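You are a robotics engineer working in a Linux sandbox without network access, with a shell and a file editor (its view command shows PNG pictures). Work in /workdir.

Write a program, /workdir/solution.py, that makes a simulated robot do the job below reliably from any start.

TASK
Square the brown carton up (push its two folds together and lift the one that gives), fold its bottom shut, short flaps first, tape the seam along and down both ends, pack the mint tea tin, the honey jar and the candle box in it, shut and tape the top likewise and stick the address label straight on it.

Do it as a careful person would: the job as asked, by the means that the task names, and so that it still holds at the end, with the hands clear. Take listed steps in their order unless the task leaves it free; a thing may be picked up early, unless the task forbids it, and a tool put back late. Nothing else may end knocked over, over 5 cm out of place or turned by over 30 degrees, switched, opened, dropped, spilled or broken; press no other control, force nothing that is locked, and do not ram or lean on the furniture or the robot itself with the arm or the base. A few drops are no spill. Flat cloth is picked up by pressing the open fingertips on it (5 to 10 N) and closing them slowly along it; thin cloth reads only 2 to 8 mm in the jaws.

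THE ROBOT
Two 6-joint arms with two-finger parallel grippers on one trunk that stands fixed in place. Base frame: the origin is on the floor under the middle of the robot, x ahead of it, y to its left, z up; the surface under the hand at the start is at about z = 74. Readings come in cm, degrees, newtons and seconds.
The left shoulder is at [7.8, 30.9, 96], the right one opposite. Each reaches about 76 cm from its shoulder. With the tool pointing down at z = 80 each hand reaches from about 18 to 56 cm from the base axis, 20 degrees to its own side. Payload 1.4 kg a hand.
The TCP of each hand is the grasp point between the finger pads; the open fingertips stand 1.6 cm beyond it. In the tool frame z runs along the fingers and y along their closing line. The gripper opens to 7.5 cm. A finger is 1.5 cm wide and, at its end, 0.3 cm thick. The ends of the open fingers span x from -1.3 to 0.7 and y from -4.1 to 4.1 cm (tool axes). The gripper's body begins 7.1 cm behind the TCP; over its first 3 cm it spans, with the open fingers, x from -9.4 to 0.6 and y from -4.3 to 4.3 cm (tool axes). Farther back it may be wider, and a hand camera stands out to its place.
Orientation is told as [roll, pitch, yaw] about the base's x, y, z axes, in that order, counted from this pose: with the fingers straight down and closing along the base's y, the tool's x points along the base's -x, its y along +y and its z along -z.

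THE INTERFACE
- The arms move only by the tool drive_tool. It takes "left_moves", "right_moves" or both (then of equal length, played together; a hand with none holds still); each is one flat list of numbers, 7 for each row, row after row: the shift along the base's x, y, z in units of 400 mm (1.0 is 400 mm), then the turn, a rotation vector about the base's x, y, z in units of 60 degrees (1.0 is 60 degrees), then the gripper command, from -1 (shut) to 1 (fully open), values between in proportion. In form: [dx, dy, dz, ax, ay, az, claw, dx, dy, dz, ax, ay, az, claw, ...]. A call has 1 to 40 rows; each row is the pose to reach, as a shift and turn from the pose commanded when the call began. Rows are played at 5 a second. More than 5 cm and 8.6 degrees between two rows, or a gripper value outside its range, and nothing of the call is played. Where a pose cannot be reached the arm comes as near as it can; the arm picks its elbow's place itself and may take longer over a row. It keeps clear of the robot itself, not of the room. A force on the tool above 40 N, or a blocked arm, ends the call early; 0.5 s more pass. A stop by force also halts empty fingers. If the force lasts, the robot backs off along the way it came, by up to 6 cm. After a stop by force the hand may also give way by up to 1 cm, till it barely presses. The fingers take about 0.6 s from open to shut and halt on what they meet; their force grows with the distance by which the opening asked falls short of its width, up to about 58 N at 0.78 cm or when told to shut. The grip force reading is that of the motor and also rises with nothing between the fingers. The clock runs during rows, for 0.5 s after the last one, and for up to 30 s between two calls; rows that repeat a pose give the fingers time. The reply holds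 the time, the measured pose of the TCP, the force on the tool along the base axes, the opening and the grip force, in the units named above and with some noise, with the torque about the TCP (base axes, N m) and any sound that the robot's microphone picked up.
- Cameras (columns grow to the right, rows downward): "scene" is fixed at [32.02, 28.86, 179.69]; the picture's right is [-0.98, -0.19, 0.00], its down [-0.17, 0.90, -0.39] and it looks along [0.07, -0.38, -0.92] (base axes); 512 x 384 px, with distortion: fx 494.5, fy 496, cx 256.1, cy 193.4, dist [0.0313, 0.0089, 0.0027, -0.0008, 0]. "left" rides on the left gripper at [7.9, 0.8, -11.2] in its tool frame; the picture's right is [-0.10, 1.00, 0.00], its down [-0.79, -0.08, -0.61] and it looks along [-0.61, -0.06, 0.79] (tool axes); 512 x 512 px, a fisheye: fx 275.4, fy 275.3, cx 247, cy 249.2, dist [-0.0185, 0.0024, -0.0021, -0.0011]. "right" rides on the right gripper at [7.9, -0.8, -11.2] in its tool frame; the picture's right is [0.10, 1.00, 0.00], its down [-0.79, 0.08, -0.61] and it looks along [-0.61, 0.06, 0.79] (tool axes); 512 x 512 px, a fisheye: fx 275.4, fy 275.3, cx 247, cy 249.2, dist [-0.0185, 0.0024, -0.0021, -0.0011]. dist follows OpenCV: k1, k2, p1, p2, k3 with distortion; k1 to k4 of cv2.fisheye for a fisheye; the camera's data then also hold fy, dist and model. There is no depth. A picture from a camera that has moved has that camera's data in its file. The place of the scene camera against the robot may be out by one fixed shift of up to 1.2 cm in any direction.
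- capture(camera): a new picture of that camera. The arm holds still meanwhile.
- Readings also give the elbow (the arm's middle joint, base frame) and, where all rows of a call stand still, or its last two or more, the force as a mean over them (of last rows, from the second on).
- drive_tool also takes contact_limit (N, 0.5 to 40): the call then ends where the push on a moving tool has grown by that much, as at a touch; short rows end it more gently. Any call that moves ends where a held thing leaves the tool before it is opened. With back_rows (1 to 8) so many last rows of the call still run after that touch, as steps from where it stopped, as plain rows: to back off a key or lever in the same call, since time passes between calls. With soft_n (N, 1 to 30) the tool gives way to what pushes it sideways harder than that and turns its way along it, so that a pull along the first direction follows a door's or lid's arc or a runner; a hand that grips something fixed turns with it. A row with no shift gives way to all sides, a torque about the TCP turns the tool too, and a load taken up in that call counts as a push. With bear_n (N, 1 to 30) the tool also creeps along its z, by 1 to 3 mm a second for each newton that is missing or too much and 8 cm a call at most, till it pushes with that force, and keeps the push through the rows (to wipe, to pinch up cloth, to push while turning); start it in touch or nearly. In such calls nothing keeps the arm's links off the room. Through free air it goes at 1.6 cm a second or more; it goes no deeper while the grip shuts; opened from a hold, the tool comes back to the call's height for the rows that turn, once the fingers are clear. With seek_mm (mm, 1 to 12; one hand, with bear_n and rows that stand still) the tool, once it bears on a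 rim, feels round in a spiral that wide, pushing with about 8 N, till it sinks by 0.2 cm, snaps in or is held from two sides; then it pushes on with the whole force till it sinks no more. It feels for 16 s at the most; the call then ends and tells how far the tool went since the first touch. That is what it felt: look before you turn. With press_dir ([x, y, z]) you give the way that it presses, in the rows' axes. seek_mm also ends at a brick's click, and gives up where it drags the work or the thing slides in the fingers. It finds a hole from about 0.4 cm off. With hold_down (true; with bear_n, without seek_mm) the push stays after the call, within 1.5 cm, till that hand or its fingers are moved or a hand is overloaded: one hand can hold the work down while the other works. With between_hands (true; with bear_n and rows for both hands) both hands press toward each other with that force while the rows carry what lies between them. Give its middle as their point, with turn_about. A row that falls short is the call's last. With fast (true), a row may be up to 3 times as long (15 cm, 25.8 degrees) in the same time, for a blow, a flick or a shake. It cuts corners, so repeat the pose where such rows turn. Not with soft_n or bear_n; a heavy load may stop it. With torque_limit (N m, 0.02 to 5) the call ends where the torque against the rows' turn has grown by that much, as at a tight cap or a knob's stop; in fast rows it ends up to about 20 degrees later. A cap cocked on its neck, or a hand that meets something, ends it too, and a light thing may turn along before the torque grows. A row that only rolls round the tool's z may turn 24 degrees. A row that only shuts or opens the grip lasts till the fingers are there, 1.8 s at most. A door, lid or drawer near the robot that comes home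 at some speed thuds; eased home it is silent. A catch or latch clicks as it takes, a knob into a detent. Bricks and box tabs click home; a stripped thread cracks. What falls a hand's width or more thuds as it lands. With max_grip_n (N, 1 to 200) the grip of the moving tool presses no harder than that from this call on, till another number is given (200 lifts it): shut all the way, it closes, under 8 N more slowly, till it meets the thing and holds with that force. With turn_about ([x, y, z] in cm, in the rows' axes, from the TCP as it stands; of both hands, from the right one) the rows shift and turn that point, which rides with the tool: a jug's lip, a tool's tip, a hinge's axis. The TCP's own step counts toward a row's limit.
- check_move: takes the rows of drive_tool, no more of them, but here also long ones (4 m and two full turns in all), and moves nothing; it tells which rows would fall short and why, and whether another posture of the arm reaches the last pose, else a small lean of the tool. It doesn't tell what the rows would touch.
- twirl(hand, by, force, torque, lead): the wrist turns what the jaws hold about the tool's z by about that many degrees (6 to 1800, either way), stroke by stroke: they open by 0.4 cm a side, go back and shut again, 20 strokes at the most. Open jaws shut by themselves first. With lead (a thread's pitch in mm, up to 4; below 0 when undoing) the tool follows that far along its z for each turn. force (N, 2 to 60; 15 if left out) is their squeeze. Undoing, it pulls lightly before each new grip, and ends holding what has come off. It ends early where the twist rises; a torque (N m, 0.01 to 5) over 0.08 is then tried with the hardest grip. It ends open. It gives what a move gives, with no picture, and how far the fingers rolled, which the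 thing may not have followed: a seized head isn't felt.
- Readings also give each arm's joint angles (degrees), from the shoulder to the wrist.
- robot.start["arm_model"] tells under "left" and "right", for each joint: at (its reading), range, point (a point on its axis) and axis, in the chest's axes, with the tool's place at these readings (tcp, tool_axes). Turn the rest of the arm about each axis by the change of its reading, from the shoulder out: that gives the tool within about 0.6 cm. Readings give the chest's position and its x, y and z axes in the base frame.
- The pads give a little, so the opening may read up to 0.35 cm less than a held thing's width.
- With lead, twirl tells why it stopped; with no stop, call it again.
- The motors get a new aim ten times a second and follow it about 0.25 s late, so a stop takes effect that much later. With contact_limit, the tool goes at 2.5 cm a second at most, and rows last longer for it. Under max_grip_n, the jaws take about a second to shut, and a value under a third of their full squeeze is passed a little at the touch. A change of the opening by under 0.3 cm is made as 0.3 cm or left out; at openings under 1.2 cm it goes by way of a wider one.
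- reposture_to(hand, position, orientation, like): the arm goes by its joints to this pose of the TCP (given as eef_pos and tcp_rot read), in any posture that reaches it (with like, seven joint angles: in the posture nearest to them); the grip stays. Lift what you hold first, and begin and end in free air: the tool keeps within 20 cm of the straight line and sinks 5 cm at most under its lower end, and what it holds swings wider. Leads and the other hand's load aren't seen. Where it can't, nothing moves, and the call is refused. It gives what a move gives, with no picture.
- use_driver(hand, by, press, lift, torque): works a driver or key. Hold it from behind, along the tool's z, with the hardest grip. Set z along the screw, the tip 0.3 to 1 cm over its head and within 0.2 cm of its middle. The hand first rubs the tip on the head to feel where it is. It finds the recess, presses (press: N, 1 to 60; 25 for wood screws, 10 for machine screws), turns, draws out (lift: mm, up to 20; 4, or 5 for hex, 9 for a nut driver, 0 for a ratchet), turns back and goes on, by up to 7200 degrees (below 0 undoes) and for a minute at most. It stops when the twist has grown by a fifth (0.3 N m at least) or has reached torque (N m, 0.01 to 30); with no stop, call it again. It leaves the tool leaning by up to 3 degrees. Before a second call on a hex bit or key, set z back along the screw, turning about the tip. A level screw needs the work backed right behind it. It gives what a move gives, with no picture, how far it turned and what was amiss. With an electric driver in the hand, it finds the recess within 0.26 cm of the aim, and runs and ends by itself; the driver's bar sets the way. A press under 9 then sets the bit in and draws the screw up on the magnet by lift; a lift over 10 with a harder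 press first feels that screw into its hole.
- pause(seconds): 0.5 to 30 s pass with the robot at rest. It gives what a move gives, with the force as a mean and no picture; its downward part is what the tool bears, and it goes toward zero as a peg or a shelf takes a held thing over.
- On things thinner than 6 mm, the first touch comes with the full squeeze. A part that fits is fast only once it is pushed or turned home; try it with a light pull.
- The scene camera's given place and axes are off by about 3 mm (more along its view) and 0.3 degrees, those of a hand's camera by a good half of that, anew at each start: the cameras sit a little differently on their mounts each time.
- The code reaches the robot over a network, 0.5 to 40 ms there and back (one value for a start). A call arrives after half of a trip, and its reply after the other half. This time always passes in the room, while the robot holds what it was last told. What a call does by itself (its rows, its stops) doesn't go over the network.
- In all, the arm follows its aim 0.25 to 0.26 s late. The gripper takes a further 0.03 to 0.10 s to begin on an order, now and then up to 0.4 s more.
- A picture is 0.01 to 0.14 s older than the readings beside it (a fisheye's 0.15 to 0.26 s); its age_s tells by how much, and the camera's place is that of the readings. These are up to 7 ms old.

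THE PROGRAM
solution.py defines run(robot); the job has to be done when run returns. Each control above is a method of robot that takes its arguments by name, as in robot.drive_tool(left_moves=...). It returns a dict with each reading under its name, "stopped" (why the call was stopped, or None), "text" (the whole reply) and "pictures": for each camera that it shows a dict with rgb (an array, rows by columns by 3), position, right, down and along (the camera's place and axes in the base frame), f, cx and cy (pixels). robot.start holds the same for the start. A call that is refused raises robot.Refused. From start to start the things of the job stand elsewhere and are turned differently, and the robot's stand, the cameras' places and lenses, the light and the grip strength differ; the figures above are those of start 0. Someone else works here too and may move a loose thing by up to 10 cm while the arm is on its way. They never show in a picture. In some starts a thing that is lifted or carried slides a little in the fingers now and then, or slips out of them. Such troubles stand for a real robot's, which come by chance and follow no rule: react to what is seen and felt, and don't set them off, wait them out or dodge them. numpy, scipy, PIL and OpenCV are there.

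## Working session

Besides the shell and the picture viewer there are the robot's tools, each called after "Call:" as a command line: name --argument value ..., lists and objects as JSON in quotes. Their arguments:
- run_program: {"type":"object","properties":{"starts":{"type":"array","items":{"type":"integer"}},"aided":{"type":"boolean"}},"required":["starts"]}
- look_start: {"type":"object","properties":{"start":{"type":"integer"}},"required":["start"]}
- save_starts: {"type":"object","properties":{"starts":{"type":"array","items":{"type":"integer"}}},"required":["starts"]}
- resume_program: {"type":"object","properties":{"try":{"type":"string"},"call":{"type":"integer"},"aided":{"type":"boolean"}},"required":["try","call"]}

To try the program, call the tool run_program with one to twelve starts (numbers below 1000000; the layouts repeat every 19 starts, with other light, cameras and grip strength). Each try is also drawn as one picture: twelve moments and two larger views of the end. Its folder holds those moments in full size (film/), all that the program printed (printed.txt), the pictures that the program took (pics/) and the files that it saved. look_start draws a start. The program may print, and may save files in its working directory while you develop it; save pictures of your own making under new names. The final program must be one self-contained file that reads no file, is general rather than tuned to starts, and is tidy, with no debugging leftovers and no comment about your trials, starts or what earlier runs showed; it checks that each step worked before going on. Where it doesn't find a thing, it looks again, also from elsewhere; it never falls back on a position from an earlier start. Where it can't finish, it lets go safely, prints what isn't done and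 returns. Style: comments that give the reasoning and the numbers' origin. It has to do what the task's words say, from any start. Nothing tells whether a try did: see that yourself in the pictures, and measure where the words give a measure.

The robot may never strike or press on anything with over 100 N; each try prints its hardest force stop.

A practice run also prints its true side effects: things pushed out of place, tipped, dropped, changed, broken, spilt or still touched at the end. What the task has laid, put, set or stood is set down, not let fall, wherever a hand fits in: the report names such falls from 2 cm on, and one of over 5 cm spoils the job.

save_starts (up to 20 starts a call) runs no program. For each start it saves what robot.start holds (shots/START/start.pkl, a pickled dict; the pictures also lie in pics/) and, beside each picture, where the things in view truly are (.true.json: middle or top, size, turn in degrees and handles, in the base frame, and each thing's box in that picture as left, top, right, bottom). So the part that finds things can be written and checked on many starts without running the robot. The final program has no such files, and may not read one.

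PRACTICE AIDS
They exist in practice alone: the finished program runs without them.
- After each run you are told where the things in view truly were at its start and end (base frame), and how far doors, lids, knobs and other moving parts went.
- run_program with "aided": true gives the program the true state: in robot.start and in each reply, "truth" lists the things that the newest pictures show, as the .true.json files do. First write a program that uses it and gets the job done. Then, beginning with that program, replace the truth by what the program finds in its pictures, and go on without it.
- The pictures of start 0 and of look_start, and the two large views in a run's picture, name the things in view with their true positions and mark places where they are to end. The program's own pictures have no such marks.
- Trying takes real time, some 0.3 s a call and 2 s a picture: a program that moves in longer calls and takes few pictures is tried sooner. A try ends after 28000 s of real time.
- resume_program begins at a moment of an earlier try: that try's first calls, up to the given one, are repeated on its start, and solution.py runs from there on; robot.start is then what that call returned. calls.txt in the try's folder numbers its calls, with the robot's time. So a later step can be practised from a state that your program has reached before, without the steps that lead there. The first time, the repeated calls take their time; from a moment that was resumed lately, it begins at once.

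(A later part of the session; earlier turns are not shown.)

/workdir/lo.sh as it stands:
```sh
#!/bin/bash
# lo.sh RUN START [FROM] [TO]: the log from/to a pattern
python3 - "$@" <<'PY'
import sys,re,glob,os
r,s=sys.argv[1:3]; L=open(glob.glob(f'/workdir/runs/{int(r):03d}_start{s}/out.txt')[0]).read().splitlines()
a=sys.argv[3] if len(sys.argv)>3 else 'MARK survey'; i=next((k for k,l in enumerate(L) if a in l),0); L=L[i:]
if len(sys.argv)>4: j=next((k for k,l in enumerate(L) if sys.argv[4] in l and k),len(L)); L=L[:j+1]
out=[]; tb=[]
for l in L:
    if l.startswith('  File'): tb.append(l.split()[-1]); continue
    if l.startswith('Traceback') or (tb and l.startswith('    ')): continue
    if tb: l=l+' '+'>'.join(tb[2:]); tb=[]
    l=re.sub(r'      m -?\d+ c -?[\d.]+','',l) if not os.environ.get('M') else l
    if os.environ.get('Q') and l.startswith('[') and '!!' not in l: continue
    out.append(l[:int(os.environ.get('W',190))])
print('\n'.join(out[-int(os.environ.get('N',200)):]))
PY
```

```bash
cd /workdir && cat p/l_pack.py; for s in 0 12 15; do echo == $s; Q=1 W=170 ./lo.sh 94 $s "MARK over" "MARK spread" | grep -v "tips\|^  hand"; done
```

```text
# ---------------------------------------------------------------- packing

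GOODS = (TIN, JAR, CANDLES)
TRAY_FLOOR, CARTON_FLOOR = 0.6, 0.75      # above the table
# For each good: its size, the turn after which it looks the same, and the ranges of u and v for its middle in the carton.
# The right end stays free, so that the flap there can be bent in far enough to stay down.
PACKING = {TIN.name: ((5, 5, 6.8), 90, (-7.6, -7), (2.8, 4)), JAR.name: ((5, 5, 6.4), 1, (-7.5, -5.5), (-4, -2.8)),
           CANDLES.name: ((9, 4.6, 5), 180, (-0.3, 1.8), (-4, 4))}


def plan_packing(bench, arm, good):
    """The grip, in the good's frame, and the tool's pose and the good's place as it is set down in the carton."""
    size, period, u_range, v_range = PACKING[good.name]
    size, carton = vec(*size), bench.carton
    gap, space = size[1] + 1, bench.space(good.name).beside(bench.rig.other(arm))
    shell = grid([-1, 0, 1], [-1, 0, 1], [0.3, 0.65, 1]) * size * (0.5, 0.5, 1) * ((0.8, 0.8, 1) if period == 1 else 1)

    def poses(x):
        """x: the grip's turn, lean, depth and offset; the good's turn in the carton, its two tilts and its place."""
        turn, lean, depth, offset, final, tilt_u, tilt_v, u, v = x.T
        G = rz(np.round(turn / period) * period) @ ry(lean) @ DOWN
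        g = point_of(offset, 0, size[2] - depth) - G @ TIP
        final = np.round(final / min(period, 90)) * min(period, 90)
        R = carton.R @ rx(tilt_u) @ ry(tilt_v) @ rz(final)
        foot = carton.at() + point_of(u, v, 0) @ carton.R.T
        foot[:, 2] = TABLE + CARTON_FLOOR - (grid([-1, 1], [-1, 1], [0]) * size / 2 @ R.transpose(0, 2, 1))[..., 2].min(1)
        return (g, G), (foot, R), final

    def cost(x):
        (g, G), (foot, R), _ = poses(x)
        points = foot[:, None] + shell @ R.transpose(0, 2, 1)
        total = (x[:, 1] / 50) ** 2 + 2 * (2.2 - x[:, 2]) + (x[:, 3] / 2) ** 2 + (x[:, 5] ** 2 + x[:, 6] ** 2) / 100
        total += 9 * np.maximum(((points - carton.at()) @ carton.R[:, 0]).max(1) - 4, 0) ** 2
        take, leave = (good.at(0, 0, TRAY_FLOOR) + g @ good.R.T, good.R @ G), (foot + apply(R, g), R @ G)
        total += sum(strain(arm.solve(*pose)[1]) for pose in (take, raised(take, 7), leave, raised(leave, 4))) / 2
        best = np.argsort(total)[:300]
        total[best] += 9 * np.maximum(1.2 - box_distance(points[best], space.things).min(1), 0) ** 2 - 999
        for pose in (leave, raised(leave, 3), take):
            total = posture_cost(arm, *pose, gap, space, total, room=1.5, keep=200)
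        return total + 999

    slack = (size[0] - 5) / 2
    x, least = search(cost, (-180, -45, 1.3, -slack, -180, -15, -15, u_range[0], v_range[0]),
                      (180, 45, 2.2, slack, 180, 15, 15, u_range[1], v_range[1]), 8000, 6)
    cost(x[None]); print('  pack', good.name, arm.name, x, '%.0f' % least)  # DEV
    if least > 100:
        raise Trouble(f'the {arm.name} hand cannot set the {good.name} into the carton')
    (g, G), (foot, R), final = poses(x[None])
    place = replace(good, x=foot[0, 0], y=foot[0, 1], yaw=carton.yaw + final[0], z=TABLE + CARTON_FLOOR - TRAY_FLOOR)
    return (g[0] + TRAY_FLOOR * Z, G[0]), (foot[0] + R[0] @ g[0], R[0] @ G[0]), place


def way_out(bench, arm, pose, up, gap, name):
    """Poses from a set-down to above the flaps. The higher the hand is, the more it may swing. up: of the good, in the tool frame."""
    stages, space = [], bench.space(name).beside(bench.rig.other(arm))
    for height in range(3, 19, 3):
        swing = RANDOM.random((400, 1)) * ((height - 3) / 15) ** 0.7
        rotations = turned(RANDOM.normal(0, 30, (400, 3)) * swing) @ pose[1]
        positions = pose[0] + Z * height + RANDOM.normal(0, (4, 4, 0), (400, 3)) * swing
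        stages.append((positions, rotations, 10 * (1 - (rotations @ up)[:, 2]), space))
    return thread(arm, stages, gap, 6, 200)[0]


def pack(bench, name):
    rig, arm = bench.rig, bench.left
    size = vec(*PACKING[name][0])
    gap, plan = size[1] + 1, []

    def grip(good):
        plan[:] = plan_packing(bench, arm, good)
        return plan[0]

    filling = grid([-1, 1], [-1, 1], [0, 0.5, 1]) * (size - 2) * (0.5, 0.5, 1) + (1 + TRAY_FLOOR) * Z
    pick_up(bench, arm, name, grip, (gap + 1, size[1] - 0.05), 20, balls(filling, 1.15), (2, filling.mean(0)))
    (_, G), leave, place = plan
    way = way_out(bench, arm, leave, G[2], gap, name)
    travel(rig, arm, way[-1], bench.space(name), upright=G[2])
    rig.settle(arm)
    rig.move(arm, *way[::-1], step=1.2)
    rig.settle(arm)
    rig.move(arm, leave, step=0.5, hold=2)
    arm.let_go()
    bench.note(place)
    rig.jaws(arm, gap)
    rig.move(arm, *way, step=1.5, hold=2)
    bench.look(place, arm, least=0.2)
== 0
MARK over call 409 cpu 57 clock None
  place carton 39.0 -16.7 -77.3 cost 9.4
  LOOK carton 44.7 -15.1 -31.7 skew 92 moved 0.3 -0.0 0.0 score 0.50 err 0.2 0.1 0.0 -0.7
  LOOK carton 39.2 -16.4 -77.2 skew 94 moved 0.2 0.4 0.1 score 0.46 (0.24) err 0.1 0.1 0.0 0.8
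  LOOK carton 38.7 -16.6 -79.6 skew 92 moved -0.5 -0.2 -2.4 score 0.46 err -0.0 0.2 0.0 0.4
  FLAPS near -34 (0.60) far 3 (0.44) | true rb=96 Bt=-34 ft=-36 th=87 45.4 -15.4 79.0 y-80 t90
  LOOK carton 38.5 -16.8 -79.8 skew 93 moved -0.3 -0.2 -0.2 score 0.49 err 0.1 0.0 0.0 0.2
  FLAPS near -36 (0.66) far -36 (0.42) | true rb=96 Bt=-34 ft=-36 th=87 45.1 -15.5 79.0 y-80 t90
  LOOK carton 38.1 -16.1 -78.5 skew 93 moved -0.4 0.7 1.4 score 0.44 err 0.1 0.2 0.0 0.5
  FLAPS left -34 (0.49) right 76 (0.39) | true rb=96 rt=-36 Bt=-34 lt=-34 ft=-36 th=87 44.7 -14.9 79.0 y-79 t90
  LOOK carton 34.9 -15.2 -68.6 skew 93 moved -3.2 0.9 9.9 score 0.58 err 0.0 0.1 0.0 0.4
  FLAPS left -34 (0.63) right -39 (0.36) | true rb=96 ft=-34 Bt=-34 rt=-38 lt=-34 th=87 41.2 -12.6 79.0 y-69 t90
MARK spread call 549 cpu 77 clock 1027.6
== 12
MARK over call 320 cpu 50 clock None
  place carton 38.6 -12.1 -76.4 cost 0.1
  LOOK carton 47.9 -12.3 -35.5 skew 93 moved 0.4 -0.1 1.4 score 0.44 err 0.1 -0.1 0.0 0.5
  LOOK carton 38.4 -12.0 -76.8 skew 91 moved -0.2 0.1 -0.4 score 0.42 (0.21) err -0.2 -0.0 0.0 -0.8
  LOOK carton 38.2 -12.3 -77.8 skew 92 moved -0.2 -0.3 -1.0 score 0.52 err -0.1 0.0 0.0 -0.8
  FLAPS near -33 (0.74) far -33 (0.46) | true rb=93 lb=92 Bt=-33 ft=-35 th=87 45.6 -10.9 79.0 y-77 t90
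  LOOK carton 39.7 -17.6 -79.0 skew 93 moved 1.4 -5.4 -1.2 score 0.53 err -0.1 0.1 0.0 -0.0
  FLAPS left -16 (0.35) right 81 (0.30) | true lb=92 rb=93 lt=-15 Bt=-33 rt=-10 ft=-35 th=87 47.1 -16.5 79.0 y-79 t90
  LOOK carton 39.5 -16.8 -73.3 skew 93 moved -0.2 0.9 5.7 score 0.59 err -0.0 -0.1 0.0 -0.3
  FLAPS left -30 (0.34) right 86 (0.38) | true lb=92 rb=93 lt=-29 Bt=-33 ft=-35 rt=-36 th=87 46.7 -14.7 79.0 y-73 t90
  !! RETRY there is no room for the right arm ['turn_over', 'spread_flaps', 'bend_until', 'bend_pair', 'push_flaps', 'travel', 'find_path']
  place carton 38.5 -12.1 -76.5 cost 0.1
  LOOK carton 39.5 -16.7 -73.5 skew 93 moved 0.0 0.1 -0.2 score 0.51 err -0.0 -0.1 0.0 -0.5
  LOOK carton 38.5 -12.2 -76.4 skew 93 moved 0.0 -0.2 0.0 score 0.50 (0.50) err 0.0 0.1 0.0 0.6
  LOOK carton 38.0 -15.6 -79.4 skew 94 moved -0.5 -3.3 -2.9 score 0.54 err -0.0 0.0 0.0 -0.4
  FLAPS left -30 (0.41) right 3 (0.45) | true lb=92 rb=93 lt=-29 Bt=-33 ft=-11 rt=-36 th=87 45.4 -14.3 79.0 y-79 t90
  LOOK carton 38.3 -14.7 -76.2 skew 93 moved 0.3 0.8 3.2 score 0.56 err 0.0 -0.0 0.0 -0.2
  FLAPS left -33 (0.39) right -34 (0.52) | true rb=93 lb=92 rt=-36 lt=-33 Bt=-33 ft=-11 th=87 45.6 -13.1 79.0 y-76 t90
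MARK spread call 518 cpu 85 clock 1030.2
== 15
MARK over call 315 cpu 50 clock None
  place carton 40.0 -16.4 -73.8 cost 70.1
  LOOK carton 46.5 -14.9 -34.6 skew 92 moved 0.2 0.3 0.3 score 0.42 err 0.1 0.5 0.0 -0.6
  LOOK carton 40.8 -16.6 -74.4 skew 94 moved 0.8 -0.2 -0.6 score 0.39 (0.17) err 0.1 -0.1 -0.5 -0.4
  LOOK carton 36.8 -17.4 -69.8 skew 94 moved -4.0 -0.7 4.6 score 0.34 err 0.1 -0.4 -0.4 0.2
  FLAPS near -30 (0.42) far 3 (0.31) | true rb=92 lb=92 ft=-33 Bt=-29 th=87 44.4 -12.9 79.4 y-70 t90
  LOOK carton 36.0 -17.5 -71.8 skew 94 moved -0.8 -0.1 -1.9 score 0.47 err -0.1 -0.1 0.0 0.2
  FLAPS near -33 (0.61) far 8 (0.39) | true rb=91 lb=92 Bt=-34 ft=-39 th=87 43.9 -13.4 79.0 y-72 t90
  LOOK carton 35.8 -17.8 -73.5 skew 94 moved -0.2 -0.4 -1.7 score 0.45 err -0.0 -0.1 0.0 0.5
  FLAPS near -34 (0.57) far -36 (0.46) | true lb=92 rb=91 Bt=-36 ft=-39 th=87 43.7 -14.1 79.0 y-74 t90
  !! RETRY the near and far flaps do not stay as they are bent ['turn_over', 'spread_flaps', 'bend_until']
  place carton 39.7 -17.3 -77.3 cost 41.6
  LOOK carton 35.8 -17.7 -74.0 skew 94 moved -0.0 0.1 -0.5 score 0.48 err -0.0 -0.0 0.0 0.0
  LOOK carton 40.5 -17.5 -76.5 skew 94 moved 0.8 -0.2 0.8 score 0.46 (0.46) err -0.0 0.0 0.0 0.5
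  LOOK carton 40.3 -16.4 -76.0 skew 92 moved -0.2 1.1 0.4 score 0.42 err 0.0 0.4 0.0 -0.0
  FLAPS left -26 (0.32) right 75 (0.42) | true rb=91 lb=92 rt=-37 lt=-30 Bt=-35 ft=-15 th=87 48.2 -13.4 79.0 y-76 t90
  LOOK carton 38.9 -16.3 -78.6 skew 94 moved -1.4 0.0 -2.6 score 0.47 err -0.0 0.3 0.0 -0.6
  FLAPS left -33 (0.46) right -38 (0.42) | true lb=92 lt=-36 Bt=-36 ft=-15 rt=-37 th=87 47.0 -13.6 79.0 y-78 t90
MARK spread call 505 cpu 81 clock 1016.4
```

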